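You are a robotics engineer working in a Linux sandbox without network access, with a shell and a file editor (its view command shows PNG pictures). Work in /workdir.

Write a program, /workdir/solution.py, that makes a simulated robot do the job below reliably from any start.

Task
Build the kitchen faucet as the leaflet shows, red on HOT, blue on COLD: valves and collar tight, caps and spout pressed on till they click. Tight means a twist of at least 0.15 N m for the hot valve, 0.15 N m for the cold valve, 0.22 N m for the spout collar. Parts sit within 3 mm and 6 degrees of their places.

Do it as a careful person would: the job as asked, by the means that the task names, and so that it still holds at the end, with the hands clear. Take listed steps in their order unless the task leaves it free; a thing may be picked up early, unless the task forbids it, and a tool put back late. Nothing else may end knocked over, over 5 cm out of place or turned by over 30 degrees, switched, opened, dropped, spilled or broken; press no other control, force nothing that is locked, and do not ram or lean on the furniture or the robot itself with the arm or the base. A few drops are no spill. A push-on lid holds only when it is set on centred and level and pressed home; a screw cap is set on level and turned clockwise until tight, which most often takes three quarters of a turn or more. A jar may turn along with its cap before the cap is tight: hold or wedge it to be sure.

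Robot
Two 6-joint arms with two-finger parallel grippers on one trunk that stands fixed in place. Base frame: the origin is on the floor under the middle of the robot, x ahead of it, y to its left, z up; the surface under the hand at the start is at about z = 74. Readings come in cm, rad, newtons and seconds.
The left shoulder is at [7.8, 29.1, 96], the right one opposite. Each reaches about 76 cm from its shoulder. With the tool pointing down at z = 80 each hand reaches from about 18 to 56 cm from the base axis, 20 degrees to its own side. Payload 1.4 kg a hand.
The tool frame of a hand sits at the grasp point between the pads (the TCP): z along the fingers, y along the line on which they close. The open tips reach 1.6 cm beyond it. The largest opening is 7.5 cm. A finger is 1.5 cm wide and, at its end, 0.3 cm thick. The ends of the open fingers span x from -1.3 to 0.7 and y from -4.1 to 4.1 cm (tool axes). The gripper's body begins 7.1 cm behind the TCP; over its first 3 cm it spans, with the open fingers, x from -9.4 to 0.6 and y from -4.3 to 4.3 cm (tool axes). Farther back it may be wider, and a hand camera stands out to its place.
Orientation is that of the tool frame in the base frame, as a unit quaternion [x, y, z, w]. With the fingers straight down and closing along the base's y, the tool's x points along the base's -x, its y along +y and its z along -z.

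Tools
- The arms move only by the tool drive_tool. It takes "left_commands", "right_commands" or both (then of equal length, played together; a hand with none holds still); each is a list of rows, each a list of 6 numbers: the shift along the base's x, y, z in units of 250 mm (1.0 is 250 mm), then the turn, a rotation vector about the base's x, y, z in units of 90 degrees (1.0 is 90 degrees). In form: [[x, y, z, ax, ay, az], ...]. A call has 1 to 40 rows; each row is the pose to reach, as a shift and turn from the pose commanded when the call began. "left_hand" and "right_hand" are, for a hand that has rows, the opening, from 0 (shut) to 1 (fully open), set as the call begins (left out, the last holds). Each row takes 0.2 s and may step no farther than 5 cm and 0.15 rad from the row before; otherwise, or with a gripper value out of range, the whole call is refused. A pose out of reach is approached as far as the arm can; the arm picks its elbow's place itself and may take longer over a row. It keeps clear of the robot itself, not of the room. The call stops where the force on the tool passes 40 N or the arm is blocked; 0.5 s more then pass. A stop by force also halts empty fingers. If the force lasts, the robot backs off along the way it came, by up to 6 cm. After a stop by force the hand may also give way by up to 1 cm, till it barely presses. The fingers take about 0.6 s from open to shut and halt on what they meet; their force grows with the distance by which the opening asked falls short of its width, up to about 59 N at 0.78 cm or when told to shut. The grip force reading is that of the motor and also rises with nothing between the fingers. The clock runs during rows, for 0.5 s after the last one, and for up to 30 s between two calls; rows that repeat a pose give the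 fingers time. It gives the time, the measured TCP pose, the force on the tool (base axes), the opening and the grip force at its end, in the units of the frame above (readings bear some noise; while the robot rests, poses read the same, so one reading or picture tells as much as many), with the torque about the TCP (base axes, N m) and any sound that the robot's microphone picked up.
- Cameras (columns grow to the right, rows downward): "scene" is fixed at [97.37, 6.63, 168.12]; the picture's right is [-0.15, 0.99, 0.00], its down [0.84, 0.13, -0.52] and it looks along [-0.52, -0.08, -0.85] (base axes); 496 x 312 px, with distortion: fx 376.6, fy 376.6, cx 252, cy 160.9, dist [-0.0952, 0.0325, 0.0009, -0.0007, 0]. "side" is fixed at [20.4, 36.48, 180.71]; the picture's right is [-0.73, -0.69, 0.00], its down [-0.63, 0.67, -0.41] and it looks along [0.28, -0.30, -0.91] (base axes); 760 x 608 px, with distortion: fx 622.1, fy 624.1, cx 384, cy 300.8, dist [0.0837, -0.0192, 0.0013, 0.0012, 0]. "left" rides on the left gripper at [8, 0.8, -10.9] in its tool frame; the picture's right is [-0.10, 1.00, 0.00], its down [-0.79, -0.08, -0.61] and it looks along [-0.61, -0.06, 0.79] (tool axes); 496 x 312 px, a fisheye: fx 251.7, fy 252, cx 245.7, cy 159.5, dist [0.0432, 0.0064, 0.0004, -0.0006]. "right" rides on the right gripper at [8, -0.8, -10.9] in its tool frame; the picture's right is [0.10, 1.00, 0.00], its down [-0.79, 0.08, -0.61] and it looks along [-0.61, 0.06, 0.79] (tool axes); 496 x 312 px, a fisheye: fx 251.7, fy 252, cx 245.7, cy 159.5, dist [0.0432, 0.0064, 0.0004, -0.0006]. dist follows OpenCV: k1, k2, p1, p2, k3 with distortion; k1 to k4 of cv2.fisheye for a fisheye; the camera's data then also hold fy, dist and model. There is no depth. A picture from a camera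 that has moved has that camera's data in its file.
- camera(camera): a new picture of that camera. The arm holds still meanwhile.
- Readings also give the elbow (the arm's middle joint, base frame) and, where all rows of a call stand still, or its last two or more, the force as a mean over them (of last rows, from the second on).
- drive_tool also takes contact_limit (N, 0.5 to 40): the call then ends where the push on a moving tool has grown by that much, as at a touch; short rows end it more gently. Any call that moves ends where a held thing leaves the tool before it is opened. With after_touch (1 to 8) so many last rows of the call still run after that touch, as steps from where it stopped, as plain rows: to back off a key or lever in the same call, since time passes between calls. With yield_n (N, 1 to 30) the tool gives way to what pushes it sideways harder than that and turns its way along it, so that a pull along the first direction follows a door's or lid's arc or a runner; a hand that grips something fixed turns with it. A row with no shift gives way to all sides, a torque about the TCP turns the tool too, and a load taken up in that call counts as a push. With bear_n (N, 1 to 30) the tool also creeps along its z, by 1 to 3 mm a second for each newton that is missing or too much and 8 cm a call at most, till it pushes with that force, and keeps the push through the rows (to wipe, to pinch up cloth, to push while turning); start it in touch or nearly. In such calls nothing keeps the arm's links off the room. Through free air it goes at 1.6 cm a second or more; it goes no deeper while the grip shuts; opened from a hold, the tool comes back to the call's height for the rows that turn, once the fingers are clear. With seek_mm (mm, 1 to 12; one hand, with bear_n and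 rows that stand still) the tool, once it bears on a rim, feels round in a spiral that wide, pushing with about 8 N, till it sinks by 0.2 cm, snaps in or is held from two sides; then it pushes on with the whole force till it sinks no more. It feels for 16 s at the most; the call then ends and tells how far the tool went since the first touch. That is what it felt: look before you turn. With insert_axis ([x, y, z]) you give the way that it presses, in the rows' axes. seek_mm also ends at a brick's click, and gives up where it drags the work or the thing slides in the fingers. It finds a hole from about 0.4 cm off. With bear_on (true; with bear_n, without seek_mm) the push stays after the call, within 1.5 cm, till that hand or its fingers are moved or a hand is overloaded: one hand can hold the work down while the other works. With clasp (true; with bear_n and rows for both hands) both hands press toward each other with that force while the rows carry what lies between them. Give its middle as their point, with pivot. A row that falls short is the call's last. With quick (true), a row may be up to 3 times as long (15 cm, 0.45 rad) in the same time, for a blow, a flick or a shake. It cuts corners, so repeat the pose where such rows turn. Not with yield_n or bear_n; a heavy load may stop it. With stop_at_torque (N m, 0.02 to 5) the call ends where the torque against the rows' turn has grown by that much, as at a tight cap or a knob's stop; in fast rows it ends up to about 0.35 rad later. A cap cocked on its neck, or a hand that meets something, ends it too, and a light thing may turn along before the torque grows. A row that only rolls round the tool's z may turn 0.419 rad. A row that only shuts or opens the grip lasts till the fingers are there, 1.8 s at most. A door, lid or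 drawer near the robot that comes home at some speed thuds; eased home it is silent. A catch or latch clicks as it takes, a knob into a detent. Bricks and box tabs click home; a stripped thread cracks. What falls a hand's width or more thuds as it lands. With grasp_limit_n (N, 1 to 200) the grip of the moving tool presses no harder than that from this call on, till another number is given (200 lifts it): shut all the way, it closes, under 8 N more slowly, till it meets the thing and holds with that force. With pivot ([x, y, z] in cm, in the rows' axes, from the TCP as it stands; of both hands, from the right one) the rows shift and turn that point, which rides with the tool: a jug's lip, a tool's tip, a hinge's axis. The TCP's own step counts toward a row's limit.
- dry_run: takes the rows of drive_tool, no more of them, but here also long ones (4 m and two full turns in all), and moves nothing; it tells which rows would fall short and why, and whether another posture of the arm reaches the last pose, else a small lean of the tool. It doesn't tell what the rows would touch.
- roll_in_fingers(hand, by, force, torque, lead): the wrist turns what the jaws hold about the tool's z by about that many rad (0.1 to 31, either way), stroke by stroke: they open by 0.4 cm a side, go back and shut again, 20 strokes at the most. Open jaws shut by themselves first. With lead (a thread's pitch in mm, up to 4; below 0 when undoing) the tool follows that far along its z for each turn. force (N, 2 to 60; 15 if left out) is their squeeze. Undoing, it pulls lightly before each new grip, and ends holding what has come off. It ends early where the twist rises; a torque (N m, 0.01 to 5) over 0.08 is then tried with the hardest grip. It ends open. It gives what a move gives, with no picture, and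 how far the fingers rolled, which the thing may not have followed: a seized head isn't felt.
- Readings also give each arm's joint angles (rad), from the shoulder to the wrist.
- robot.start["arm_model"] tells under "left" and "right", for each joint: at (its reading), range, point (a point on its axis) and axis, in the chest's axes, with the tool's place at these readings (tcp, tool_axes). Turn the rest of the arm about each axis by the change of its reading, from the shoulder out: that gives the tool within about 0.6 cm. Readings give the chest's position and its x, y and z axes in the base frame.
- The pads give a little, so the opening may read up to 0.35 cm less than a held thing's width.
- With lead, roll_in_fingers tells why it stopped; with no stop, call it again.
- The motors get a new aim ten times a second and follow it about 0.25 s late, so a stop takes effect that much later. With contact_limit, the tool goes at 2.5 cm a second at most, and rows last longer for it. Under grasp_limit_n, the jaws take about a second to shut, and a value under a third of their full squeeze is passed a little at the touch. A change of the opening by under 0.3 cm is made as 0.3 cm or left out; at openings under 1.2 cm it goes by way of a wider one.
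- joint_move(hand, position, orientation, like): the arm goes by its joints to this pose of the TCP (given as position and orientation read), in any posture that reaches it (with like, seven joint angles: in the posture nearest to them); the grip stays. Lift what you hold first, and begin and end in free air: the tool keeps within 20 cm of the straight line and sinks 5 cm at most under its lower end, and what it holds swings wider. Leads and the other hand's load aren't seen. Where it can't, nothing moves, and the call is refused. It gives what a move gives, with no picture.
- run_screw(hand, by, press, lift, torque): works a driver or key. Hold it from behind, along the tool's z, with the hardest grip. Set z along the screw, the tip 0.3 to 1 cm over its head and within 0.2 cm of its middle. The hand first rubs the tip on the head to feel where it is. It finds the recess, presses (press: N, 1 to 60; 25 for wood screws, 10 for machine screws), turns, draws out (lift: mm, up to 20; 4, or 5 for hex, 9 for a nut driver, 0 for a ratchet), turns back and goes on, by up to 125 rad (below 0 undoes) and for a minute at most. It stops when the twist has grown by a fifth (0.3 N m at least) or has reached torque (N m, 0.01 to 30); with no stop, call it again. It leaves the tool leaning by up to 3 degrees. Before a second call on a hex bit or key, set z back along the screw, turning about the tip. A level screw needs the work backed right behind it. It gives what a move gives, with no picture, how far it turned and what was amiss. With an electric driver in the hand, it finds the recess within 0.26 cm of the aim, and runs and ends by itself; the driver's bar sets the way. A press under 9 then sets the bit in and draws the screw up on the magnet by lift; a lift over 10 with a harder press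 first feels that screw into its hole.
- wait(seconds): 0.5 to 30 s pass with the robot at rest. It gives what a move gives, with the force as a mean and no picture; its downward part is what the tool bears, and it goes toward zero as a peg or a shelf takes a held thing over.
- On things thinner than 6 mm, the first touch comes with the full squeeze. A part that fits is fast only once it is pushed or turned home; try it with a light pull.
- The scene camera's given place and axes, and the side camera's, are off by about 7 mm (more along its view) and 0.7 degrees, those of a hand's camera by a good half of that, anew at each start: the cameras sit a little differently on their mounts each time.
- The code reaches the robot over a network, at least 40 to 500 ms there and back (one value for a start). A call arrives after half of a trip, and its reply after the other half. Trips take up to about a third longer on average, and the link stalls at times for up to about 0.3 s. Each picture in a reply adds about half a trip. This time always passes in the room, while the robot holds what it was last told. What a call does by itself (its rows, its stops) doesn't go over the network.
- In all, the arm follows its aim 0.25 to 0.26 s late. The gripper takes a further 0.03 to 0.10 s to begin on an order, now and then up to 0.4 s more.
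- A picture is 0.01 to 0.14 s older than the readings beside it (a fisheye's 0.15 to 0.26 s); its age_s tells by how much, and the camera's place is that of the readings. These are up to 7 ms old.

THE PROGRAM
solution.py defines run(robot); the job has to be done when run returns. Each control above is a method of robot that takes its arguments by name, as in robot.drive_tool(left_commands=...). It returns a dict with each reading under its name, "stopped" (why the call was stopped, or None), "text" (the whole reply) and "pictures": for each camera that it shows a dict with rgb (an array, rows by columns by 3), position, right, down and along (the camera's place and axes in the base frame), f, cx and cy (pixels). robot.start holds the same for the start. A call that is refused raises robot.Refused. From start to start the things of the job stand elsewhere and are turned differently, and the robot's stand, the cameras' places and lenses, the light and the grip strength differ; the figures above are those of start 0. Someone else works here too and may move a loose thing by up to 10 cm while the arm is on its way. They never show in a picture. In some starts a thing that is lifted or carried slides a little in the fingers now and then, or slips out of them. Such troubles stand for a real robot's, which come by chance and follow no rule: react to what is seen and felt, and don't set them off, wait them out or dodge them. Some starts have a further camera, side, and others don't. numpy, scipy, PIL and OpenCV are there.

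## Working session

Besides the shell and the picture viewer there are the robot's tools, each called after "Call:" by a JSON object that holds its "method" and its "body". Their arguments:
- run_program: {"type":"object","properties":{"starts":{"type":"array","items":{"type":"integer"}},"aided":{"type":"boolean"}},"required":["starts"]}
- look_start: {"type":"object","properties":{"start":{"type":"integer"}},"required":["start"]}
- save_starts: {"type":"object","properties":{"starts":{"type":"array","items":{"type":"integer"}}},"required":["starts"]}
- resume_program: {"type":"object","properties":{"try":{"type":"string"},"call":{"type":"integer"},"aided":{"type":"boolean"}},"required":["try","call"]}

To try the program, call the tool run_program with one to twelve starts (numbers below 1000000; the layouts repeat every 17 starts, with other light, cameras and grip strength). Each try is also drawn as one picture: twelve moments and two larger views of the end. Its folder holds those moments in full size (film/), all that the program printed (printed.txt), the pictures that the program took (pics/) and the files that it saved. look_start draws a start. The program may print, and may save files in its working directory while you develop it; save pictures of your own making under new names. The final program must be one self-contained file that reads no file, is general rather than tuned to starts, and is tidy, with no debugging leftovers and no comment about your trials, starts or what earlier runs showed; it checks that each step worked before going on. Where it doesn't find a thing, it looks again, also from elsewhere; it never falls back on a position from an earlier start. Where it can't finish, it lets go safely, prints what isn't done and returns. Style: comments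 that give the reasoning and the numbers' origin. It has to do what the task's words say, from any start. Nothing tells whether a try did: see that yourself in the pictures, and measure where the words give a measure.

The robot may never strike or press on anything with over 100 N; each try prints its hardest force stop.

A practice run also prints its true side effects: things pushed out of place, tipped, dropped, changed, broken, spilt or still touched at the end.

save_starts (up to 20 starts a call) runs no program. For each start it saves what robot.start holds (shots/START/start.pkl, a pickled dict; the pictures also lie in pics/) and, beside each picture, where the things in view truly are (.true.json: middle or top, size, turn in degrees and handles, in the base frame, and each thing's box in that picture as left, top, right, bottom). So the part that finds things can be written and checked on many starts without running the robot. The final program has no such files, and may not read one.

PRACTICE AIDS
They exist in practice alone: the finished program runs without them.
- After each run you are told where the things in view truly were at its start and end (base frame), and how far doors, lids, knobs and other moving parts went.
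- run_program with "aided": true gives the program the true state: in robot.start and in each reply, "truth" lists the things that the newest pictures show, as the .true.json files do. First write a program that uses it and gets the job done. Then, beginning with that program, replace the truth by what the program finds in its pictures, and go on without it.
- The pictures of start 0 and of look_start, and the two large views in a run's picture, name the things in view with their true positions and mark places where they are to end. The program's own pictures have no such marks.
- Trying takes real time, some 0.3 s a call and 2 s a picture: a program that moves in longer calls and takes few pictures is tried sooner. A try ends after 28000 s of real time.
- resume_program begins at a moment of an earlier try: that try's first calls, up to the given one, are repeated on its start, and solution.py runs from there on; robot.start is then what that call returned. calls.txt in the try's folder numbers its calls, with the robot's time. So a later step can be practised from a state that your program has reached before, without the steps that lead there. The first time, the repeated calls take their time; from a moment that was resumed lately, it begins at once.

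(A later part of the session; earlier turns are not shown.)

```bash
cd /workdir && cat src/70_crew.py src/30_plan.py
```

```text
# ------------------------------------------------------------------ moving and looking

def parked(arm):
    """A pose high at the arm's own side, out of the other arm's way."""
    return shift(25.0, 33.0 * arm.side, 103.0) @ pointing(0, 0.15)


class Crew:
    """Both arms in the room: it moves them clear of everything known, and looks with their cameras."""

    def __init__(self, robot):
        self.rig = Rig(robot)
        self.arms = [Arm(self.rig, name) for name in SIDES]
        self.scene = None
        self.unseen = []         # room to stay out of until it has been looked at
        self.daring = 0.0        # how much tighter than usual a way may be, once wider ones have failed

    def other(self, arm):
        return self.arms[arm is self.arms[0]]

    def things(self):
        """Everything that stands on the table or beside it."""
        if self.scene is None:
            return self.unseen + TRUNK
        return self.unseen + TRUNK + self.scene.fixtures() + solids_of(self.scene.loose + self.scene.built)

    def solids(self, arm, other_parked=False):
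        other = self.other(arm)
        table = block(np.eye(4), 200, 200, 0, TABLE)
        held = [] if other.held is None else solids_of([other.holding()])
        return self.things() + [table] + held + arm_solids(other, parked(other) if other_parked else other.pose)

    def insist(self, arrived):
        if not arrived:
            raise Setback(self.rig.readings["stopped"] or "a pose was out of reach")

    def go(self, arm, goal, **how):
        load = None
        if arm.held is not None:
            points = carry(arm.held.pose, HANDLING[arm.held.shape].points[::3])
            load = np.c_[points, np.full(len(points), 0.3)]
        poses, lack = route(arm, arm.pose, goal, self.solids(arm), load)
        if lack > 2.0 + self.daring:
            raise Setback("no clear way was found")
        if not arm.drive(poses, step=3.6 if load is None and lack < 1.0 else 1.8, turn=0.14, rest=1, **how):
            reason = self.rig.readings["stopped"]
            arm.nudge(2.0 * UP, step=1.0)      # off whatever it has met
            raise Setback(reason or "a pose was out of reach")
        # In free air the hand rests near its aim, unless the robot has changed that after a stop.
        if distance(place_of(arm.aim), place_of(arm.read_pose())) > 0.55 and np.linalg.norm(arm.reading("force")) < 8:
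            arm.aim = arm.read_pose()
            self.insist(arm.drive(goal))

    def park(self, arm):
        if distance(place_of(arm.pose), place_of(parked(arm))) > 5:
            try:
                self.go(arm, parked(arm))
            except Setback:      # the other arm may have to make way first
                self.go(self.other(arm), parked(self.other(arm)))
                self.go(arm, parked(arm))

    def look(self, arm):
        self.rig.call("wait", seconds=0.5)      # a picture is a quarter of a second old, and the arm lags as much
        return Picture(arm, self.rig.call("camera", camera=arm.name)["pictures"][arm.name])

    def viewpoint_for(self, arm, points, slant, away, azimuth=0.0, unlike=(), hiding=(), solids=()):
        """The best tool pose to see these points from, and what speaks against it.

        slant, away and azimuth (counted from the arm's own direction to them) are wishes;
        the view should differ from those of the pictures in unlike."""
        target = np.mean(points, axis=0)
        turns, slants, aways = (v.ravel() for v in np.meshgrid(
            np.arange(-2.0, 2.01, 0.2), np.arange(0, 1.35, 0.11), away * np.array([0.85, 1, 1.25, 1.55])))
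        tools = viewpoint(arm, target, heading(target - arm_base(arm.side)) + turns, slants, aways[:, None])
        eyes = place_of(tools @ arm.mount)
        costs = (slants - slant) ** 2 + 0.25 * (turns - azimuth) ** 2 + 4 * np.log(aways / away) ** 2
        for picture in unlike:
            costs += 2 * np.exp(-((unit(eyes - target) - unit(place_of(picture.pose) - target)) ** 2).sum(1) / 0.6 ** 2)
        costs += strain(arm, tools, arm.opening, self.solids(arm) + list(solids), 3.0)
        hiding = list(hiding) + ([] if self.scene is None else self.scene.hiding())
        best = np.argsort(costs)[:150]
        costs[best] += [5 * hidden(eye, points, hiding).mean() for eye in eyes[best]]
        k = best[np.argmin(costs[best])]
        return tools[k], costs[k]

    def look_at(self, arm, points, slant, away, **wishes):
        """A picture of these points, or None if the arm finds no place to take it from."""
        tool, cost = self.viewpoint_for(arm, np.reshape(points, (-1, 3)), slant, away, **wishes)
        if cost > 12:
            return None
        self.go(arm, tool, **({} if arm.held else {"opening": FULL_OPENING}))
        return self.look(arm)

    def try_looks(self, arm, views):
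        """Pictures for a list of look_at's arguments, leaving out those that can't be had."""
        self.park(self.other(arm))
        pictures = []
        for points, slant, away, wishes in views:
            try:
                pictures.append(self.look_at(arm, points, slant, away, **wishes))
            except Setback:
                continue
        return [picture for picture in pictures if picture is not None]

    # -------------------------------------------------------------- the first survey

    def survey(self):
        """Find the faucet, calibrate the arms on it, and find the fixtures and the parts."""
        # Until they are found, the spout (18 cm tall) and the wall at the left may be anywhere.
        self.unseen = [block(shift(60.0), 42, 60, 0, 91), block(shift(y=66.0), 100, 20, 0, 200), block(shift(88.0), 20, 60, 0, 102)]
        pictures = []
        for away, slant in ((33, 0.0), (38, 0.4), (33, 0.8)):
            for arm in self.arms:
                places = [(24, 32), (42, 34), (60, 34), (62, 6), (44, 6), (25, 4)]
                mine = self.try_looks(arm, [((x, y * arm.side, TABLE), slant, away, {}) for x, y in places])
                find_fingertips(arm, mine)
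                pictures += mine
            spotted = spot_faucet(pictures)
            fits = [fit for fit in (Thing(FAUCET, pose).fit(picture, 0.7, 0.05) for picture, pose in spotted) if fit.support > 0.45]
            if len({fit.picture.arm for fit in fits}) == len(self.arms):
                break
        else:
            raise Setback("the faucet wasn't found")
        self.scene = Scene(spotted[0][1])
        self.scene.faucet.fits = fits
        calibrate(self.scene.faucet)
        self.refine(pictures, (0.5,))

        # Views from all round make each joint's error show. The small parts are under 7 cm tall.
        self.unseen = [block(self.scene.faucet.pose, 40, 50, 0, 81)] + (
            self.unseen[:1] if self.scene.spout_board is None else [block(self.scene.spout_board, 11, 9, 0, 93)])
        views = [(0, -1.2, 0.5, 27), (6, -0.6, 0.2, 24), (-6, 0, 0.8, 26), (8, 0, 0.3, 20),
                 (6, 0.6, 0.7, 22), (0, 1.2, 0.3, 26), (3, 0.9, 0.1, 22), (0, -0.3, 0.5, 21)]
        for arm in self.arms[::-1]:
            pictures += self.try_looks(arm, [(carry(self.scene.faucet.pose, (0, y * arm.side, 79)), slant, away,
                                              {"azimuth": azimuth * arm.side}) for y, azimuth, slant, away in views])
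        self.refine(pictures, (0.4, 0.25, 0.15))
        self.scene.find_hot_side(pictures)
        self.scene.find_parts(pictures, self.scene.table_span())
        self.unseen = []
        if self.scene.missing():
            self.search(pictures)

    def refine(self, pictures, leeways):
        """Calibrate on the faucet anew, with each of these leeways (cm) for its fits, and find the fixtures."""
        faucet = self.scene.faucet
        for leeway in leeways:
            for picture in pictures:
                picture.reckon()
            fits = [faucet.fit(picture, leeway, leeway / 18) for picture in pictures]
            faucet.fits = [fit for fit in fits if fit.support > 0.45 and fit.count > 80]
            calibrate(faucet)
        for picture in pictures:
            picture.reckon()
        self.scene.find_fixtures(pictures)

    # -------------------------------------------------------------- looking for parts

    def scan(self, places, pictures, away):
        """Add pictures until each of the places shows well in about two, or is found to be hidden."""
        def worth(picture):
            eye = place_of(picture.pose)
            seen = sample(picture.free, picture.project(places)) * self.scene.trust(eye, places)
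            return seen * np.minimum((away / np.linalg.norm(places - eye, axis=1)) ** 3, 1)

        need = 1.5 - sum(worth(picture) for picture in pictures) + np.zeros(len(places))
        near = np.exp(-((places[:, None] - places) ** 2).sum(-1) / 10 ** 2)
        for arm in sorted(self.arms, key=lambda arm: arm.pose[2, 3]):
            mine = places[:, 1] * arm.side >= 0
            while (need[mine] > 0.3).any():
                k = np.argmax(near @ np.maximum(need, 0) * (need > 0.3) * mine)
                earlier = [picture for picture in pictures if worth(picture)[k] > 0.3]
                for picture in self.try_looks(arm, [(places[k], 0.3, 0.85 * away, {"unlike": earlier})]):
                    pictures.append(picture)
                    need -= worth(picture)
                need -= 0.8 * near[k] ** 3

    def search(self, pictures, near=None, reach=14.0, away=30.0):
        """Look over the table, or only within reach of a place, for the parts that are missing."""
        scene = self.scene
        places = carry(scene.faucet.pose, [(x, y, TABLE) for x in np.arange(-25, 24, 4.0) for y in np.arange(-46, 47, 4.0)])
        places[:, 2] = scene.ground(places) + 0.8
        wanted = ~over(placed(scene.leaflet, [UNDER_LEAFLET]), places)
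        span = scene.table_span()
        if near is not None:
            wanted &= np.linalg.norm(places[:, :2] - near[:2], axis=1) < reach
            span = near[:2] - reach - 4, near[:2] + reach + 4
        # A missing part may stand anywhere on the table, a lost one also where it was or 10 cm from there.
        self.unseen = [block(scene.faucet.pose, 40, 50, 0, 81)] + [
            drum(shift(*part.middle[:2]), part.shape.size + 10, 0, carry(part.pose, part.shape.body)[:, 2].max())
            for part in scene.lost]
        if SPOUT in scene.missing() and scene.spout_board is not None:
            self.unseen.append(block(scene.spout_board, 11, 9, 0, 93))
        try:
            self.scan(places[wanted], pictures, away)
        finally:
            self.unseen = []
        if SPOUT in scene.missing():
            scene.find_spout_board(*scene.free_table(pictures))
        scene.find_parts(pictures, span, 0.55 if near is None else 0.72)      # a poor find nearby mustn't end the search

    def inspect(self, part, arm):
        """The loose part as close pictures of this arm show it, and those pictures."""
        kind, pictures, scene = part.shape, [], self.scene
        points = carry(part.pose, HANDLING[kind].points[::len(HANDLING[kind].points) // 8])
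        scene.loose.remove(part)
        others = list(scene.loose)
        scene.loose.append(part)
        for azimuth in (-0.5, 0.5, 0.0):
            wishes = {"azimuth": azimuth * arm.side, "unlike": pictures}
            pictures += self.try_looks(arm, [(points, 1.0 if kind is SPOUT else 0.45, 17 + 1.3 * kind.size, wishes)])
            if len(pictures) > 1:
                span = part.middle[:2] - kind.size - 4, part.middle[:2] + kind.size + 4
                found = [scene.examined(guess, pictures) for guess in [Thing(kind, part.pose)] + scene.guesses(pictures, [kind], span, 2)]
                seen = max(found, key=lambda seen: seen.rating * (not any(overlap(seen, other) for other in others + scene.built)))
                if seen.rating > 0.65:
                    scene.loose[-1] = seen
                    return seen, pictures
        scene.lost.append(scene.loose.pop())
        if not np.all(scene.ground(points) == TABLE):      # the faucet's chrome can feign a part
            scene.phantoms.append(part)
        raise Setback(f"the {kind.name} isn't where it was")


# ------------------------------------------------------------------ keeping clear

class Solid:
    """A box, or a cylinder round its z, given by the pose of its middle and its half sizes."""

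    def __init__(self, pose, half, is_round=False):
        self.pose, self.half, self.is_round = pose, np.array(half, float), is_round

    def beyond(self, points):
        """How far the points lie outside along each of its axes."""
        x, y, z = np.abs(self.pose[:3, :3].T @ points.reshape(-1, 3).T - (place_of(self.pose) @ self.pose[:3, :3])[:, None])
        x, y = (np.sqrt(x * x + y * y), 0 * y) if self.is_round else (x, y)
        return [(way - half).reshape(points.shape[:-1]) for way, half in zip((x, y, z), self.half)]

    def gap(self, points):
        x, y, z = self.beyond(points)
        return np.sqrt(sum(np.maximum(way, 0) ** 2 for way in (x, y, z))) + np.minimum(np.maximum(np.maximum(x, y), z), 0)

    def contains(self, points):
        x, y, z = self.beyond(points)
        return (x < -0.05) & (y < -0.05) & (z < -0.05)

    def edges(self, eye, spacing):
        return np.zeros((0, 12))


def block(pose, half_x, half_y, low, high):
    return Solid(pose @ shift(z=(low + high) / 2), (half_x, half_y, (high - low) / 2))


def drum(pose, radius, low, high):
    return Solid(pose @ shift(z=(low + high) / 2), (radius, radius, (high - low) / 2), True)


def placed(pose, solids):
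    """Copies of the solids, carried by pose; none if there is no pose."""
    return [] if pose is None else [Solid(pose @ solid.pose, solid.half, solid.is_round) for solid in solids]


# The shelf that the arms stand on, their shoulders and the mast between them, as the cameras
# show them, with the centimetre or two that the robot keeps away from them.
PLATFORM = block(shift(3.5), 13.6, 45.5, 78.7, 87.6)
TRUNK = [PLATFORM, drum(shift(-5.5), 6.0, 86.0, 200.0)] + [drum(shift(6.0, 30.0 * side), 6.0, 86.0, 104.0) for side in (-1, 1)]

# A finger is a triangular plate, as the hand's own camera shows it. Rows: tool z, x of its far
# edge, and how far its inner and its outer face lie beyond the pad (cm).
FINGER = np.array([[1.57, -0.41, 0.0, 0.27], [0.6, -1.26, 0.0, 0.45], [-0.45, -2.23, 0.04, 0.65],
                   [-1.2, -2.93, 0.09, 0.79], [-2.7, -4.33, 0.2, 1.44], [-4.5, -7.5, 0.3, 2.22],
                   [-5.3, -10.0, 0.3, 2.42], [-6.2, -10.0, 0.3, 2.43]])
FINGER_NEAR_EDGE = 0.67
TIP = FINGER[0, 0]
TIPS = np.array([(FINGER[0, 1] + FINGER_NEAR_EDGE) / 2, 0.0, TIP])      # the middle between the fingers' ends


def hand_shape(side, opening):
    """The gripper as groups of balls (x, y, z, radius) in its tool frame: tips, fingers, body, camera."""
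    rows = []
    for z, far, _, thick in FINGER:
        across = np.linspace(far, FINGER_NEAR_EDGE, 2 + int(-far / 1.6))
        rows.append([(x, sign * (opening / 2 + thick), z, 0) for x in across for sign in (-1, 1)]
                    + [(x, sign * opening / 2, z, 0) for x in across[[0, -1]] for sign in (-1, 1)])
    body = [(x, y, -8.3, 1.3) for x in np.linspace(-8.4, -0.6, 5) for y in (-3.1, -1, 1, 3.1)]
    motor = [(-4.4, 0, z, 3.0) for z in (-11, -14, -17, -20)]
    camera = [(x, 0.4 * side, -12, 0.6) for x in (0, 2, 4, 6)] + [(8.7, 0.8 * side, -11.8, 1.7)]
    return [np.array(group, float) for group in (rows[0], rows[1], sum(rows[2:5], []), sum(rows[5:], body), motor, camera)]


def lowest_tip(side, opening, tool):
    """The height of the fingertips' lowest corner."""
    return carry(tool, hand_shape(side, opening)[0][:, :3])[:, 2].min()


WRIST_BALLS = np.array([[3.0, 0, 0, 3.4], [6.0, 0, 0, 3.4], [4.0, 0, 4.0, 3.4], [0, 0, 7.4, 4.5]])
FOREARM_BALLS = np.array([[0.0, 0, 0, 4.5]] + [[x, 0, 6.0, 3.5] for x in (6, 10, 14, 18, 22)])


def arm_solids(arm, tool):
    """An arm at this tool pose as an obstacle, with the 2 cm that the robot keeps between its arms."""
    side, q = arm.side, solve_joints(arm.side, tool)[0]
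    links = [block(tool @ shift(-3.0), 6.0, 6.5, -7.0, 3.0), block(tool @ shift(0.5), 12.0, 6.3, -15.0, -5.0),
             drum(tool @ shift(-4.4), 5.0, -25.0, -7.0), block(wrist_link(side, q) @ shift(2.5), 9.0, 5.5, -5.5, 13.0),
             block(forearm_link(side, q) @ shift(11.0), 17.0, 5.5, -2.0, 11.5), block(upper_link(side, q), 6.5, 6.5, 0.0, UPPER_ARM)]
    return [Solid(link.pose, link.half + arm.rig.berth, link.is_round) for link in links]


def gaps(arm, poses, opening, solids, load=None):
    """Least distance, up to 3 cm, of the arm and its load (balls in the tool frame) to each solid, at each pose.

    The fingers' ends are meant to come close to things, so their distances count severalfold."""
    q = solve_joints(arm.side, poses)[0]
    groups = [(poses, balls, scale) for balls, scale in zip(hand_shape(arm.side, opening), (3.5, 2, 1, 1, 1, 1))]
    groups += [(wrist_link(arm.side, q), WRIST_BALLS, 1), (forearm_link(arm.side, q), FOREARM_BALLS, 1)]
    groups += [] if load is None else [(poses, load, 1)]
    result = np.full((len(poses), len(solids)), 3.0)
    for frames, balls, scale in groups:
        middle = balls[:, :3].mean(0)
        size = (np.linalg.norm(balls[:, :3] - middle, axis=1) + balls[:, 3]).max()
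        middles = carry(frames, [middle])[:, 0]
        for k, solid in enumerate(solids):
            near = solid.gap(middles) < size + 3 / scale
            if near.any():
                gap = (solid.gap(carry(frames[near], balls[:, :3])) - balls[:, 3]).min(1)
                result[near, k] = np.minimum(result[near, k], gap * scale)
    return result


def strain(arm, poses, opening, solids, margin=1.2):
    """What speaks against each pose: 0 if all is margin away, some units if tight, infinite if out of reach."""
    room = arm.room(poses)
    cost = np.full(room.shape, np.inf)
    able = room > 0.04
    gap = gaps(arm, poses[able], opening, solids)
    cost[able] = ((np.maximum(margin - gap, 0) ** 2).sum(1) + 20 * np.maximum(0.3 - gap, 0).sum(1)
                  + 10 * np.maximum(0.3 - room[able], 0) ** 2)
    return cost


def detours(arm, start, goal, laden):
    """Lists of poses that a way from start to goal may pass, the plainest first."""
    def lifted(T, height, reach=99):
        out = place_of(T)[:2] - arm_base(arm.side)[:2]
        return shift(*-unit(out) * max(0.0, np.linalg.norm(out) - reach), max(0.0, height - T[2, 3])) @ T

    if laden:       # a load stays low till it is near its goal, so that it can't fall far
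        back = (place_of(start) - place_of(goal)) * [1, 1, 0]
        near = shift(*unit(back) * min(np.linalg.norm(back), 11.0)) @ goal
        for height in np.arange(start[2, 3], goal[2, 3] - 2.0, 2.0):
            yield [lifted(start, height), raised(near, height - near[2, 3]), near]
    # Up, across and down; where that isn't enough, the arm is drawn in and the hand drawn back as well.
    for back, reach, height in itertools.product((0.0, 6.0), (99, 40, 28), (0, 81, 85, 89, 93, 98, 104, 112)):
        first, last = backed(start, back), backed(goal, back)
        yield [first, lifted(first, height, reach), lifted(last, height, reach), last]


def route(arm, start, goal, solids, load=None):
    """Poses from start to goal along the first detour that is clear, or else the clearest one,
    and how much room is lacking on it (cm). Between its corners the joints turn evenly."""
    limits = (JOINT_RANGE + [0.06, -0.06]).T
    best = None
    for detour in detours(arm, start, goal, load is not None):
        corners = solve_joints(arm.side, np.array([start] + detour + [goal]))[0]
        corners[1:-1] = [np.clip(q, *limits + joint_errors(q, arm.errors)) for q in corners[1:-1]]
        legs = [np.linspace(a, b, 2 + int(np.abs(b - a).max() / 0.04))[1:] for a, b in zip(corners, corners[1:])]
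        poses = forward(arm.side, np.concatenate(legs))
        gap = gaps(arm, np.r_[poses, [start, goal]], arm.opening, solids, load)
        # The ends may be tight; the need for room grows with the distance from them.
        needs = [np.minimum(tight, 0.5) + 0.3 * (np.linalg.norm(place_of(poses) - place_of(T), axis=1)
                                                 + 10 * angle_between(T, poses))[:, None] for T, tight in zip((start, goal), gap[-2:])]
        lack = (np.minimum(np.minimum(*needs), 2.2) - gap[:-2]).max()
        lack += 5 * max(0.0, (np.minimum(gap[-2:].min(0), 0.4) - gap[:-2]).max() - 0.2)      # a touch is worse still
        if best is None or lack < best[1] - 0.1:
            best = poses, lack
        if lack < 0.1:
            break
    return thinned(start, best[0]), best[1]


def thinned(start, poses):
    """Leave out poses while the steps stay under 3.4 cm and 0.135 rad, which one row can do."""
    kept, last = [], start
    for pose, following in zip(poses, poses[1:]):
        if distance(place_of(last), place_of(following)) > 3.4 or angle_between(last, following) > 0.135:
            kept.append(pose)
            last = pose
    return np.array(kept + [poses[-1]])
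```

```bash
cd /workdir && cat src/45_fit.py src/55_parts.py
```

```text
# ------------------------------------------------------------------ fitting shapes to pictures

BORE, MIRROR = 7, 8      # two more: the dark inside of a hole, and chrome that shows the table when upright
# Typical colours, of which only the differences count. An edge of chrome may go either way.
TINTS = np.array([[85, 105, 112], [150, 115, 65], [170, 125, 30], [150, 30, 35], [30, 50, 130],
                  [25, 25, 25]], float)


def contrast(inner, outer):
    """The colour step to expect across an edge, as a unit vector; zero if any will do."""
    if BORE in (inner, outer) or BLACK in (inner, outer):
        return np.full(3, (outer in (BORE, BLACK)) - float(inner in (BORE, BLACK))) / math.sqrt(3)
    if max(inner, outer) >= PALE:
        return np.zeros(3)
    step = TINTS[inner] - TINTS[outer]
    return unit(step - step.mean())


def edge_rows(points, along, outward, cue):
    return np.hstack(np.broadcast_arrays(points, along, outward, cue))


def carried_edges(pose, rows):
    return np.c_[carry(pose, rows[:, :3]), rows[:, 3:6] @ pose[:3, :3].T, rows[:, 6:9] @ pose[:3, :3].T, rows[:, 9:]]


class Lathe:
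    """A piece that is round about its z. Its outline runs from the foot outward, up and inward;
    each corner (radius, height, material) names the material up to the next. The first and
    the last corner make no rim."""

    def __init__(self, outline, pose=np.eye(4)):
        self.pose, self.back = pose, inverse(pose)
        self.corners, self.materials = np.array([c[:2] for c in outline], float), [c[2] for c in outline[:-1]]
        steps = np.diff(self.corners, axis=0)
        self.normals = unit(np.c_[steps[:, 1], -steps[:, 0]])
        self.low = self.corners[:, 1].min() - 0.1
        closed = np.r_[self.corners, [(self.corners[:, 0].min(), z) for z in self.corners[[-1, 0], 1]]]
        cells = np.round((closed - [0, self.low]) / 0.04).astype(np.int32)
        section = np.zeros(cells.max(0)[::-1] + 3, np.uint8)
        self.section = cv2.erode(cv2.fillPoly(section, [cells], 1), np.ones((3, 3))) > 0

    def contains(self, points):
        local = carry(self.back, points)
        row = np.clip((local[..., 2] - self.low) / 0.04 + 0.5, 0, self.section.shape[0] - 1)
        column = np.minimum(np.hypot(local[..., 0], local[..., 1]) / 0.04 + 0.5, self.section.shape[1] - 1)
        return self.section[row.astype(int), column.astype(int)]

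    def material_at(self, points):
        """The material of the outline's outermost band at each point's height."""
        height = carry(self.back, points)[:, 2:]
        (r, low), high = self.corners[:-1].T, self.corners[1:, 1]
        return np.array(self.materials)[(r * (height >= low) * (height < high)).argmax(1)]

    def edges(self, eye, spacing):
        """Rows of point, direction, outward side and colour step, for the edges that face the eye."""
        eye = carry(self.back, eye)
        rows = [np.zeros((0, 12))]
        for k, (r, z) in enumerate(self.corners[:-1]):
            normal, material = self.normals[k], self.materials[k]
            # The two lines along which the band after this corner is seen edge-on.
            cosine = (r - normal[1] * (eye[2] - z) / (normal[0] + 1e-9)) / (math.hypot(*eye[:2]) + 1e-9)
            if normal[0] > 0.05 and abs(cosine) < 0.98 and material != BORE:
                dr, dz = self.corners[k + 1] - self.corners[k]
                count = round(math.hypot(dr, dz) / spacing)
                share = (np.arange(count)[:, None] + 0.5) / max(count, 1)
                for angle in heading(eye) + math.acos(cosine) * np.array([-1, 1]):
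                    out = np.array([math.cos(angle), math.sin(angle), 0])
                    rows.append(edge_rows((r + share * dr) * out + (z + share * dz) * UP, dr * out + dz * UP,
                                          normal[0] * out + normal[1] * UP, contrast(material, TOP)))
            if k > 0 and r > 0:
                angle = np.linspace(0, 2 * math.pi, max(6, round(2 * math.pi * r / spacing)), endpoint=False)
                out = np.c_[np.cos(angle), np.sin(angle), 0 * angle]
                points, along = r * out + z * UP, np.cross(UP, out)
                before, after = (n[0] * out + n[1] * UP for n in self.normals[k - 1:k + 1])
                below, above = (((eye - points) * n).sum(1) > 0 for n in (before, after))
                earlier = self.materials[k - 1]
                behind = BORE if BORE in (earlier, material) else TOP
                onward = np.cross(after, along)
                for seen, outward, cue in ((below & above, onward, contrast(earlier, material)),
                                           (below & ~above, after, contrast(earlier, behind)),
                                           (above & ~below, before, contrast(material, behind))):
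                    rows.append(edge_rows(points, along, outward, cue)[seen])
        return carried_edges(self.pose, np.concatenate(rows))


class Prism:
    """An upright piece with flat sides; its corners are given anticlockwise."""

    def __init__(self, corners, low, high, material):
        self.corners, self.low, self.high, self.material = np.c_[corners, np.zeros(len(corners))], low, high, material
        self.sides = np.roll(self.corners, -1, 0) - self.corners
        self.normals = unit(np.cross(self.sides, UP))

    def contains(self, points):
        inside = (points @ self.normals.T < (self.corners * self.normals).sum(1) - 0.05).all(-1)
        return inside & (points[..., 2] > self.low + 0.05) & (points[..., 2] < self.high - 0.05)

    def material_at(self, points):
        return np.full(len(points), self.material)

    def edges(self, eye, spacing):
        rows = []
        for k, (corner, side, normal) in enumerate(zip(self.corners, self.sides, self.normals)):
            low, high = corner + self.low * UP, corner + self.high * UP
            for start, way, other in ((low, side, -UP), (high, side, UP), (low, high - low, self.normals[k - 1])):
                facing = int((eye - start) @ normal > 0) + int((eye - start) @ other > 0)
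                count = round(np.linalg.norm(way) / spacing / 1.5)
                if facing and count:
                    points = start + (np.arange(count)[:, None] + 0.5) / count * way
                    rows.append(edge_rows(points, way, normal + other, contrast(self.material, TOP) * (facing == 1)))
        return np.concatenate(rows)


class Bend:
    """A chrome tube bent to half a circle, which stands over its middle in the x-z plane."""

    def __init__(self, middle, radius, thickness):
        self.middle, self.radius, self.thickness = np.array(middle, float), radius, thickness

    def contains(self, points):
        x, y, z = np.moveaxis(points - self.middle, -1, 0)
        return (z > 0) & (np.hypot(np.hypot(x, z) - self.radius, y) < self.thickness - 0.05)

    def material_at(self, points):
        return np.full(len(points), PALE)

    def edges(self, eye, spacing):
        angle = np.linspace(0, math.pi, round(math.pi * self.radius / spacing))
        out = np.c_[np.cos(angle), 0 * angle, np.sin(angle)]
        core, along = self.middle + self.radius * out, np.cross(out, [0, 1, 0])
        aside = unit(np.cross(along, eye - core))
        toward = np.cross(aside, along)
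        lean = self.thickness / ((eye - core) * toward).sum(1, keepdims=True)
        sides = [sign * aside * np.sqrt(np.maximum(1 - lean ** 2, 0)) + lean * toward for sign in (-1, 1)]
        return np.concatenate([edge_rows(core + self.thickness * side, along, side, np.zeros(3)) for side in sides])


class Fingers:
    """A hand's two fingers at this opening, with the body behind them."""

    def __init__(self, opening, pose=np.eye(4)):
        self.opening, self.pose = opening, pose
        z, far, inner, outer = FINGER.T
        outline = np.r_[np.c_[far, inner, z][::-1], np.c_[0 * z + FINGER_NEAR_EDGE, outer, z]]
        self.outlines = [(outline + [0, opening / 2, 0]) * [1, sign, 1] for sign in (1, -1)]

    def contains(self, points):
        x, y, z = np.moveaxis((points - place_of(self.pose)) @ self.pose[:3, :3], -1, 0)
        far, inner, outer = (np.interp(-z, -FINGER[:, 0], column) for column in FINGER.T[1:])
        inner = np.where(z > FINGER[-1, 0], inner + 0.05, -FULL_OPENING)
        return ((z < TIP - 0.05) & (z > -22) & (x > far + 0.05) & (x < FINGER_NEAR_EDGE - 0.05)
                & (np.abs(y) > inner + self.opening / 2) & (np.abs(y) < self.opening / 2 + outer - 0.05))

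    def edges(self, eye, spacing):
        """Their outline as the hand's own camera sees it."""
        rows = []
        for sign, outline in zip((1, -1), self.outlines):
            for start, end in zip(outline[3:], outline[4:]):
                count = math.ceil(distance(start, end) / spacing)
                points = start + (np.arange(count)[:, None] + 0.5) / count * (end - start)
                rows.append(edge_rows(points, end - start, sign * np.cross(eye - start, end - start), contrast(BLACK, TOP)))
        return np.concatenate(rows)


def hidden(eye, points, pieces):
    """Which points have one of the pieces between them and the eye."""
    reach = np.linalg.norm(eye - points, axis=-1)[..., None, None]
    steps = np.minimum(np.geomspace(0.15, 30, 36)[:, None], reach)
    along = points[..., None, :] + steps * unit(eye - points)[..., None, :]
    return np.any([piece.contains(along).any(-1) for piece in pieces], axis=0) & (len(pieces) > 0)


def edges_near(picture, pieces, pose, pivot, width, others):
    """For the shape's visible edges: how far across each the picture's three best edges lie
    (pixels, within width), how clear they are (0 to 1), and how they move with the pivot."""
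    eye = place_of(picture.pose)
    local_eye = carry(inverse(pose), eye)
    spacing = 3.0 * distance(eye, place_of(pivot)) / picture.focal[0]
    rows = np.concatenate([piece.edges(local_eye, spacing) for piece in pieces])
    points, cue = carry(pose, rows[:, :3]), rows[:, 9:]
    pixels = picture.project(points)
    seen = sample(picture.plain, pixels) > 0.99
    seen[seen] = ~(hidden(local_eye, rows[seen, :3], pieces) | hidden(eye, points[seen], list(others) + picture.own_hand))
    if not seen.any():
        return np.zeros((0, 3)), np.zeros((0, 3)), np.zeros((0, 6))
    rows, points, cue, pixels = rows[seen], points[seen], cue[seen], pixels[seen]
    slope = (picture.project(points[:, None] + 0.01 * np.eye(3)) - pixels[:, None]) / 0.01
    along = unit(np.einsum("ni,nij->nj", rows[:, 3:6] @ pose[:3, :3].T, slope))
    across = along[:, ::-1] * [1, -1]
    pull = np.einsum("nij,nj->ni", slope, across)
    side = np.sign((pull * (rows[:, 6:9] @ pose[:3, :3].T)).sum(1))[:, None]
    across, pull = across * side, pull * side

    # Two lines of samples cross each edge: their sum shows steps across it, their difference
    # shows steps along it, which belong to something else.
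    offsets = np.arange(-width - 1.5, width + 1.6, 0.5)
    line = pixels[:, None] + offsets[:, None] * across[:, None]
    one, two = sample(picture.smooth, np.array([line - along[:, None], line + along[:, None]]))
    level = (one + two)[:, 2:-2].mean(-1) / 2 + 20
    step, askew = ((one + two)[:, :-4] - (one + two)[:, 4:]) / 2, (one - two)[:, 2:-2]
    by_cue = cue.any(1)[:, None]
    step, askew = (np.where(by_cue, 1.5 * (v * cue[:, None]).sum(-1), np.linalg.norm(v, axis=-1)) for v in (step, askew))
    clear = np.maximum(step - np.abs(askew), 0) / level * (sample(picture.plain, line[:, 2:-2]) > 0.5)
    before, peak, after = step[:, :-2], step[:, 1:-1], step[:, 2:]
    clear = np.where((peak > before) & (peak >= after), clear[:, 1:-1], 0)
    where = offsets[3:-3] + 0.25 * np.clip((before - after) / np.minimum(before - 2 * peak + after, -1e-6), -1, 1)
    best = np.argsort(-clear / (1 + (offsets[3:-3] / width) ** 2), axis=1)[:, :3]
    where, clear = np.take_along_axis(where, best, 1), np.take_along_axis(clear, best, 1)
    motion = np.c_[pull @ pivot[:3, :3], np.cross(points - place_of(pivot), pull) @ pivot[:3, :3]]
    return where, clear ** 2 / (clear ** 2 + 0.15 ** 2), motion


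def offset(A, B):
    """Shift and turn from pose A to pose B, in A's axes."""
    return np.concatenate([place_of(B) - place_of(A), rotvec_between(A, B)], -1) @ np.kron(np.eye(2), A[:3, :3])


class Fit:
    """The pose at which a thing's edges lie best on those in a picture.

    The thing may be off by about spread: three shifts (cm) along and three turns (rad) about the
    axes of pivot. Afterwards, support is the share of its edges that were found, count how many
    were in view, and doubt the covariance of the pivot's pose."""

    def __init__(self, thing, picture, pivot, spread, others=()):
        self.picture, self.pose, self.pivot, self.support, self.count = picture, thing.pose, pivot, 0.0, 0
        ray = (place_of(pivot) - place_of(picture.pose)) @ pivot[:3, :3]
        pixel = np.linalg.norm(ray) / picture.focal[0]
        wide = np.clip(2.5 * (spread[:3].max() + 2 * spread[3:5].max()) / pixel, 3, 14)
        # The first round starts from many poses, since any edge nearby can trap a single one.
        for width, tries, blurs in ((wide, 60, np.geomspace(wide / 3, 0.8, 7)), (4, 1, (1.5, 1, 0.8, 0.7)),
                                    (2.5, 1, (0.7, 0.6, 0.6))):
            where, clear, motion = edges_near(picture, thing.shape.pieces, self.pose, self.pivot, width, others)
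            if len(where) < 8:
                self.support = 0.0
                return
            so_far = offset(pivot, self.pivot)
            moves = np.random.default_rng(0).normal(size=(tries, 6)) * spread * (np.arange(tries) > 0)[:, None]
            for blur in blurs:
                match = clear * np.exp(-0.5 * ((where - (moves @ motion.T)[..., None]) / blur) ** 2)
                aim, weight = where[np.arange(len(where)), match.argmax(-1)], 0.5 * match.max(-1) / blur ** 2
                sureness = (motion.T * weight[:, None]) @ motion
                pull = (weight * aim) @ motion - so_far / spread ** 2
                moves = np.linalg.solve(sureness + np.diag(spread ** -2), pull[..., None])[..., 0]
            match = (clear * np.exp(-0.5 * ((where - (moves @ motion.T)[..., None]) / 0.8) ** 2)).max(-1)
            best = np.argmax(match.sum(1) - (((moves + so_far) / spread) ** 2).sum(1))
            self.pivot = self.pivot @ frame(moves[best, :3], moves[best, 3:])
            self.pose = self.pivot @ inverse(pivot) @ thing.pose
            self.support, self.count = match[best].mean(), len(where)
        # A third of a pixel of bias in the outline spoils the distance and lean of a small thing.
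        bias = pixel / 3 / thing.shape.size
        self.doubt = np.linalg.inv(sureness[best] + 0.1 * np.eye(6)) + np.diag(np.repeat([picture.play, bias + 0.002], 3) ** 2)
        self.doubt[:3, :3] += np.outer(ray, ray) * bias ** 2


class Shape:
    """Pieces that belong together, with the middle and the radius of the whole."""

    def __init__(self, pieces, middle, size):
        self.pieces, self.middle, self.size = pieces, np.array(middle, float), size


class Thing:
    """A shape at some pose. It can serve as a piece of a larger shape."""

    def __init__(self, shape, pose):
        self.shape, self.pose, self.fits = shape, pose, []
        self.support = self.rating = 0.0

    @property
    def middle(self):
        return carry(self.pose, self.shape.middle)

    def contains(self, points):
        inside = (points - self.middle) ** 2 @ np.ones(3) < (self.shape.size + 0.3) ** 2
        local = carry(inverse(self.pose), points[inside])
        inside[inside] = np.any([piece.contains(local) for piece in self.shape.pieces], axis=0)
        return inside

    def edges(self, eye, spacing):
        eye = carry(inverse(self.pose), eye)
        return carried_edges(self.pose, np.concatenate([piece.edges(eye, spacing) for piece in self.shape.pieces]))

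    def flipped(self):
        """The thing turned end over end."""
        return Thing(self.shape, self.pose @ shift(*self.shape.middle) @ spin(X, math.pi) @ shift(*-self.shape.middle))

    def fit(self, picture, shifts, turns, others=()):
        return Fit(self, picture, shift(*self.middle), spread_of(shifts, turns), others)

    def located(self, pictures, spread, others=(), pivot=None):
        """The thing at the pose that suits all pictures, each counted by what it is sure of."""
        pivot = shift(*self.middle) if pivot is None else pivot
        thing = self
        for leeway in (spread, np.minimum(spread, spread_of(0.15, 0.05))):
            fits = [Fit(thing, picture, thing.pose @ inverse(self.pose) @ pivot, leeway, others) for picture in pictures]
            fits = [fit for fit in fits if fit.support > 0]
            total, pull = np.diag(spread ** -2), np.zeros(6)
            for fit in fits:
                weight = np.linalg.inv(fit.doubt) * (fit.support / max(f.support for f in fits)) ** 4
                total, pull = total + weight, pull + weight @ offset(pivot, fit.pivot)
            move = np.linalg.solve(total, pull)
            thing = Thing(self.shape, pivot @ frame(move[:3], move[3:]) @ inverse(pivot) @ self.pose)
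        thing.fits = fits
        thing.support = sum(fit.support * fit.count for fit in fits) / (sum(fit.count for fit in fits) + 5)
        return thing


def spread_of(shifts, turns):
    return np.r_[np.broadcast_to(shifts, 3), np.broadcast_to(turns, 3)]


# ------------------------------------------------------------------ searching the table

CELL = 0.25


class Overview:
    """What the pictures show together at each place and height over a part of the table."""

    def __init__(self, pictures, low, high, cell=CELL, ground=None, trust=lambda eye, points: 1.0):
        """Heights count from ground(places) if that is given, else from the floor.
        trust(eye, points) tells how much a picture from there says about these points."""
        self.pictures, self.trust, self.cell, self.layers = pictures, trust, cell, {}
        self.grid = np.stack(np.meshgrid(*[np.arange(a, b, cell) for a, b in zip(low, high)], indexing="ij"), -1)
        self.ground = ground(self.grid) if ground else np.zeros(self.grid.shape[:2])

    def layer(self, height):
        """Each material's share at this height, near pictures counting most; 0 where none shows it."""
        if height not in self.layers:
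            points = np.dstack([self.grid, self.ground + height])
            total, weights = np.zeros(points.shape[:2] + (PALE + 1,), np.float32), np.full(points.shape[:2], 0.03)
            for picture in self.pictures:
                # Weights change slowly, so every fourth cell will do for them.
                eye, few = place_of(picture.pose), points[2::4, 2::4]
                coarse = (30 / np.linalg.norm(few - eye, axis=-1)) ** 3 * sample(np.full_like(picture.free, 255), picture.project(few))
                coarse[coarse <= 0.1] = 0
                coarse[coarse > 0.1] *= self.trust(eye, few[coarse > 0.1])
                weight = cv2.resize(coarse, points.shape[1::-1])
                seen = weight > 0.02
                pixels = np.full(points.shape[:2] + (2,), -9.0)
                pixels[seen] = picture.project(points[seen])
                weight = (weight * sample(picture.free, pixels)).astype(np.float32)
                total += sample(picture.materials, pixels) * weight[..., None]
                weights += weight
            self.layers[height] = (total / weights[..., None]).astype(np.float32)
        return self.layers[height]

    def match(self, pattern, yaw):
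        """Score of a pattern (rows of x, y, height, material, weight) laid on each place."""
        cells = np.round(pattern[:, :2] @ spin(Z, yaw)[:2, :2].T / self.cell).astype(int)
        reach, score = np.abs(cells).max(), 0
        for height, material in np.unique(pattern[:, 2:4], axis=0):
            mine = (pattern[:, 2] == height) & (pattern[:, 3] == material)
            kernel = np.zeros((2 * reach + 1,) * 2, np.float32)
            np.add.at(kernel, tuple((cells[mine] + reach).T), pattern[mine, 4])
            layer = np.ascontiguousarray(self.layer(height)[..., int(material)])
            score = score + cv2.filter2D(layer, -1, kernel, borderType=cv2.BORDER_CONSTANT)
        return score

    def best(self, pattern, yaws, allowed, least):
        """The pose on the floor of the pattern's best place, if it scores at least that."""
        scores = np.where(allowed, [self.match(pattern, yaw) for yaw in yaws], -np.inf)
        k, i, j = np.unravel_index(scores.argmax(), scores.shape)
        return shift(*self.grid[i, j]) @ spin(Z, yaws[k]) if scores[k, i, j] >= least else None


def patch(half_x, half_y, height, material, weight, at=(0.0, 0.0), hole=(0.0, 0.0)):
    """Pattern rows for a rectangle, or a frame round a hole, whose weights add up to weight."""
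    x, y = (v.ravel() for v in np.meshgrid(np.arange(-half_x, half_x + 0.01, CELL), np.arange(-half_y, half_y + 0.01, CELL)))
    kept = (np.abs(x) >= hole[0]) | (np.abs(y) >= hole[1])
    return np.stack(np.broadcast_arrays(x[kept] + at[0], y[kept] + at[1], height, material, weight / kept.sum()), -1)


def ring(inner, outer, height, material, weight):
    """Pattern rows for a ring, whose weights add up to weight."""
    rows = patch(outer, outer, height, material, 1.0)
    radii = np.hypot(rows[:, 0], rows[:, 1])
    rows = rows[(inner <= radii) & (radii < outer)]
    rows[:, 4] = weight / len(rows)
    return rows


# ------------------------------------------------------------------ the loose parts

# A part's frame has its origin in the middle of its foot and its z upward, as it is built in.
# Its shape (cm) was measured in close pictures.

def lying(height, tilt=math.pi / 2):
    """A part's pose at rest on level 0, its foot's middle at height, tilted toward x."""
    return shift(z=height) @ spin(Y, tilt)


def upside_down(length):
    return lying(length, math.pi)


PATTERN_HEIGHTS = np.array([0.25, 0.45, 1.1, 2.0, 3.0, 4.5])


class Kind(Shape):
    """One kind of part. It can rest standing or in the given poses, and looks the same after a
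    turn by period about its axis. Edge fits of it usually find that share of its edges."""

    def __init__(self, name, pieces, rests, usual, period=0.0):
        self.name, self.usual, self.period = name, usual, period
        axis = np.arange(-14, 4, 0.2)
        points = np.stack(np.meshgrid(axis, axis[axis > -4], np.arange(0.1, 18, 0.2)), -1).reshape(-1, 3)
        self.body = points[np.any([piece.contains(points) for piece in pieces], axis=0)]
        middle = (self.body.min(0) + self.body.max(0)) / 2
        super().__init__(pieces, middle, np.linalg.norm(self.body - middle, axis=1).max())
        self.rests = [shift(*-carry(rest, self.middle)[:2]) @ rest for rest in [np.eye(4)] + rests]
        self.reversible = any(rest[2, 2] < -0.99 for rest in rests)      # its ends are easily mistaken
        self.patterns = [(rest, self.pattern(rest)) for rest in self.rests if rest[2, 2] > -0.99]

    def pattern(self, rest):
        """Pattern rows for the part at rest: its colours inside of it, and not in a rim round it."""
        axis = np.arange(-round(self.size + 1.5), round(self.size + 1.5) + 0.1, CELL)
        heights = PATTERN_HEIGHTS[PATTERN_HEIGHTS < carry(rest, self.body)[:, 2].max()]
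        grid = np.stack(np.meshgrid(axis, axis, heights, indexing="ij"), -1)
        local, material = carry(inverse(rest), grid), np.full(grid.shape[:3], -1)
        for piece in self.pieces:
            inside = piece.contains(local)
            material[inside] = piece.material_at(local[inside])
        away = ndimage.distance_transform_edt((material < 0).all(-1), CELL)
        rim = grid[(away > 0.4) & (away < 1.3)].reshape(-1, 3)
        material[material == MIRROR] = -1 if abs(rest[2, 2]) > 0.9 else PALE
        materials, counts = np.unique(material[(material >= 0) & (material != BORE)], return_counts=True)
        rows = []
        for each, share in zip(materials, np.sqrt(counts) / np.sqrt(counts).sum()):
            mine = grid[material == each]
            for points, weight in ((mine, share), (rim[np.isin(rim[:, 2], mine[:, 2])], -share)):
                rows.append(np.c_[points, np.tile([each, weight / len(points)], (len(points), 1))])
        return np.concatenate(rows)

    def yaws(self, rest):
        """The turns about the vertical that make a difference in this rest."""
        upright = abs(rest[2, 2]) > 0.99
        return np.arange(0, max(self.period if upright else 2 * math.pi, 0.1) - 0.01, math.radians(15))


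def all_of(material, corners):
    return [(r, z, material) for r, z in corners]


def valve(name, colour):
    corners = np.arange(6) * math.pi / 3 + math.pi / 6
    return Kind(name, [
        Lathe(all_of(BRASS, [(0, 0), (0.82, 0), (0.82, 0.77)])),
        Prism(1.5 * np.c_[np.cos(corners), np.sin(corners)], 0.77, 2.32, BRASS),
        Lathe([(0.97, 2.32, BRASS), (0.97, 2.7, colour)] + all_of(BRASS, [
            (0.97, 3.4), (0.82, 3.7), (0.35, 3.7), (0.35, 6.7), (0, 6.7)]))], [lying(1.3)], 0.5, math.pi / 3)


def cap(name, colour, usual):
    outline = [(0.4, 0.9, BORE)] + all_of(colour, [(0.4, 0), (0.97, 0), (0.97, 1.17), (0, 1.5)])
    return Kind(name, [Lathe(outline)], [lying(0.97), upside_down(1.5)], usual)


WASHER = Kind("washer", [Lathe(all_of(BLACK, [(0, 0), (0.92, 0)]) + all_of(BRASS, [
    (0.92, 0.38), (0.92, 0.52), (0.27, 0.52), (0.27, 2.8), (0, 2.8)]))], [lying(1.03, math.radians(106))], 0.55)
# Of a washer in its dark seat only the stem shows, and not by its colour.
WASHER_STEM = Shape([Lathe(all_of(PALE, [(0.27, 0.52), (0.27, 2.8), (0, 2.8)]))], WASHER.middle, WASHER.size)
HOT_VALVE, COLD_VALVE = valve("hot valve", RED), valve("cold valve", BLUE)
SHROUD = Kind("shroud", [Lathe([(1.75, 1.0, BORE)] + all_of(MIRROR, [(1.75, 0), (2.1, 0)]) + all_of(PALE, [
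    (2.1, 3.78), (1.52, 4.68), (1.2, 5.2), (0.42, 5.2), (0.42, 4.9)]))],
    [lying(2.1), upside_down(5.2)], 0.43)
# Other parts have the same colours on their heads; a shroud then shows a pale rim round a dark bore.
SHROUD.patterns.append((SHROUD.rests[-1], np.concatenate([
    ring(0, 1.6, 5.2, BLACK, 0.5), ring(1.7, 2.15, 5.2, PALE, 0.5), ring(2.5, 3.4, 5.2, BLACK, -0.5), ring(2.5, 3.4, 5.2, PALE, -0.5)])))
BALL = [(0.38, 2.06), (0.62, 2.38), (0.62, 2.78), (0.3, 3.0), (0, 3.0)]
BAR = all_of(PALE, [(r, -z) for r, z in BALL[::-1]] + BALL)
HANDLE = Kind("handle", [Lathe(all_of(PALE, [(0.44, 0.3), (0.44, 0), (1.18, 0), (1.18, 1.6), (0.44, 1.6), (0.44, 1.3)]))]
              + [Lathe(BAR, shift(z=0.8) @ spin(axis, math.pi / 2)) for axis in (X, Y)], [], 0.38, math.pi / 2)
HOT_CAP, COLD_CAP = cap("hot cap", RED, 0.75), cap("cold cap", BLUE, 0.52)
SEAL = Kind("seal", [Lathe(all_of(BLACK, [(1.07, 0.25), (1.07, 0), (1.7, 0), (1.7, 0.5), (1.07, 0.5), (1.07, 0.25)]))], [], 0.6)
COLLAR = Kind("collar", [Lathe([(0.95, 1.0, BORE)] + all_of(PALE, [
    (0.95, 0), (1.6, 0), (1.7, 0.07), (1.7, 1.58), (1.62, 1.65), (1.62, 2.53), (1.62, 4.73), (1.55, 4.8)])
    + [(0.96, 4.8, BORE), (0.96, 3.8)])], [lying(1.7), upside_down(4.8)], 0.38)
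ARC_HEIGHT, ARC_RADIUS = 10.7, 5.5
SPOUT = Kind("spout", [
    Lathe([(0, 0, BRASS), (0.75, 0, BRASS), (0.75, 0.4, BLACK), (0.75, 0.9, BRASS)] + all_of(PALE, [
        (0.75, 2.2), (1.1, 2.2), (1.1, 3.0), (0.9, 3.0), (0.9, ARC_HEIGHT)])),
    Bend((-ARC_RADIUS, 0, ARC_HEIGHT), ARC_RADIUS, 0.9),
    Lathe(all_of(PALE, [(0, 8.7), (1.1, 8.7), (1.1, 10.2), (0.9, 10.2), (0.9, ARC_HEIGHT)]), shift(-2 * ARC_RADIUS))],
    [shift(z=1.0) @ spin(X, side * math.pi / 2) for side in (-1, 1)], 0.4, 2 * math.pi)
PARTS = [WASHER, WASHER, HOT_VALVE, COLD_VALVE, SHROUD, SHROUD, HANDLE, HANDLE, HOT_CAP, COLD_CAP, SEAL, COLLAR, SPOUT]
```

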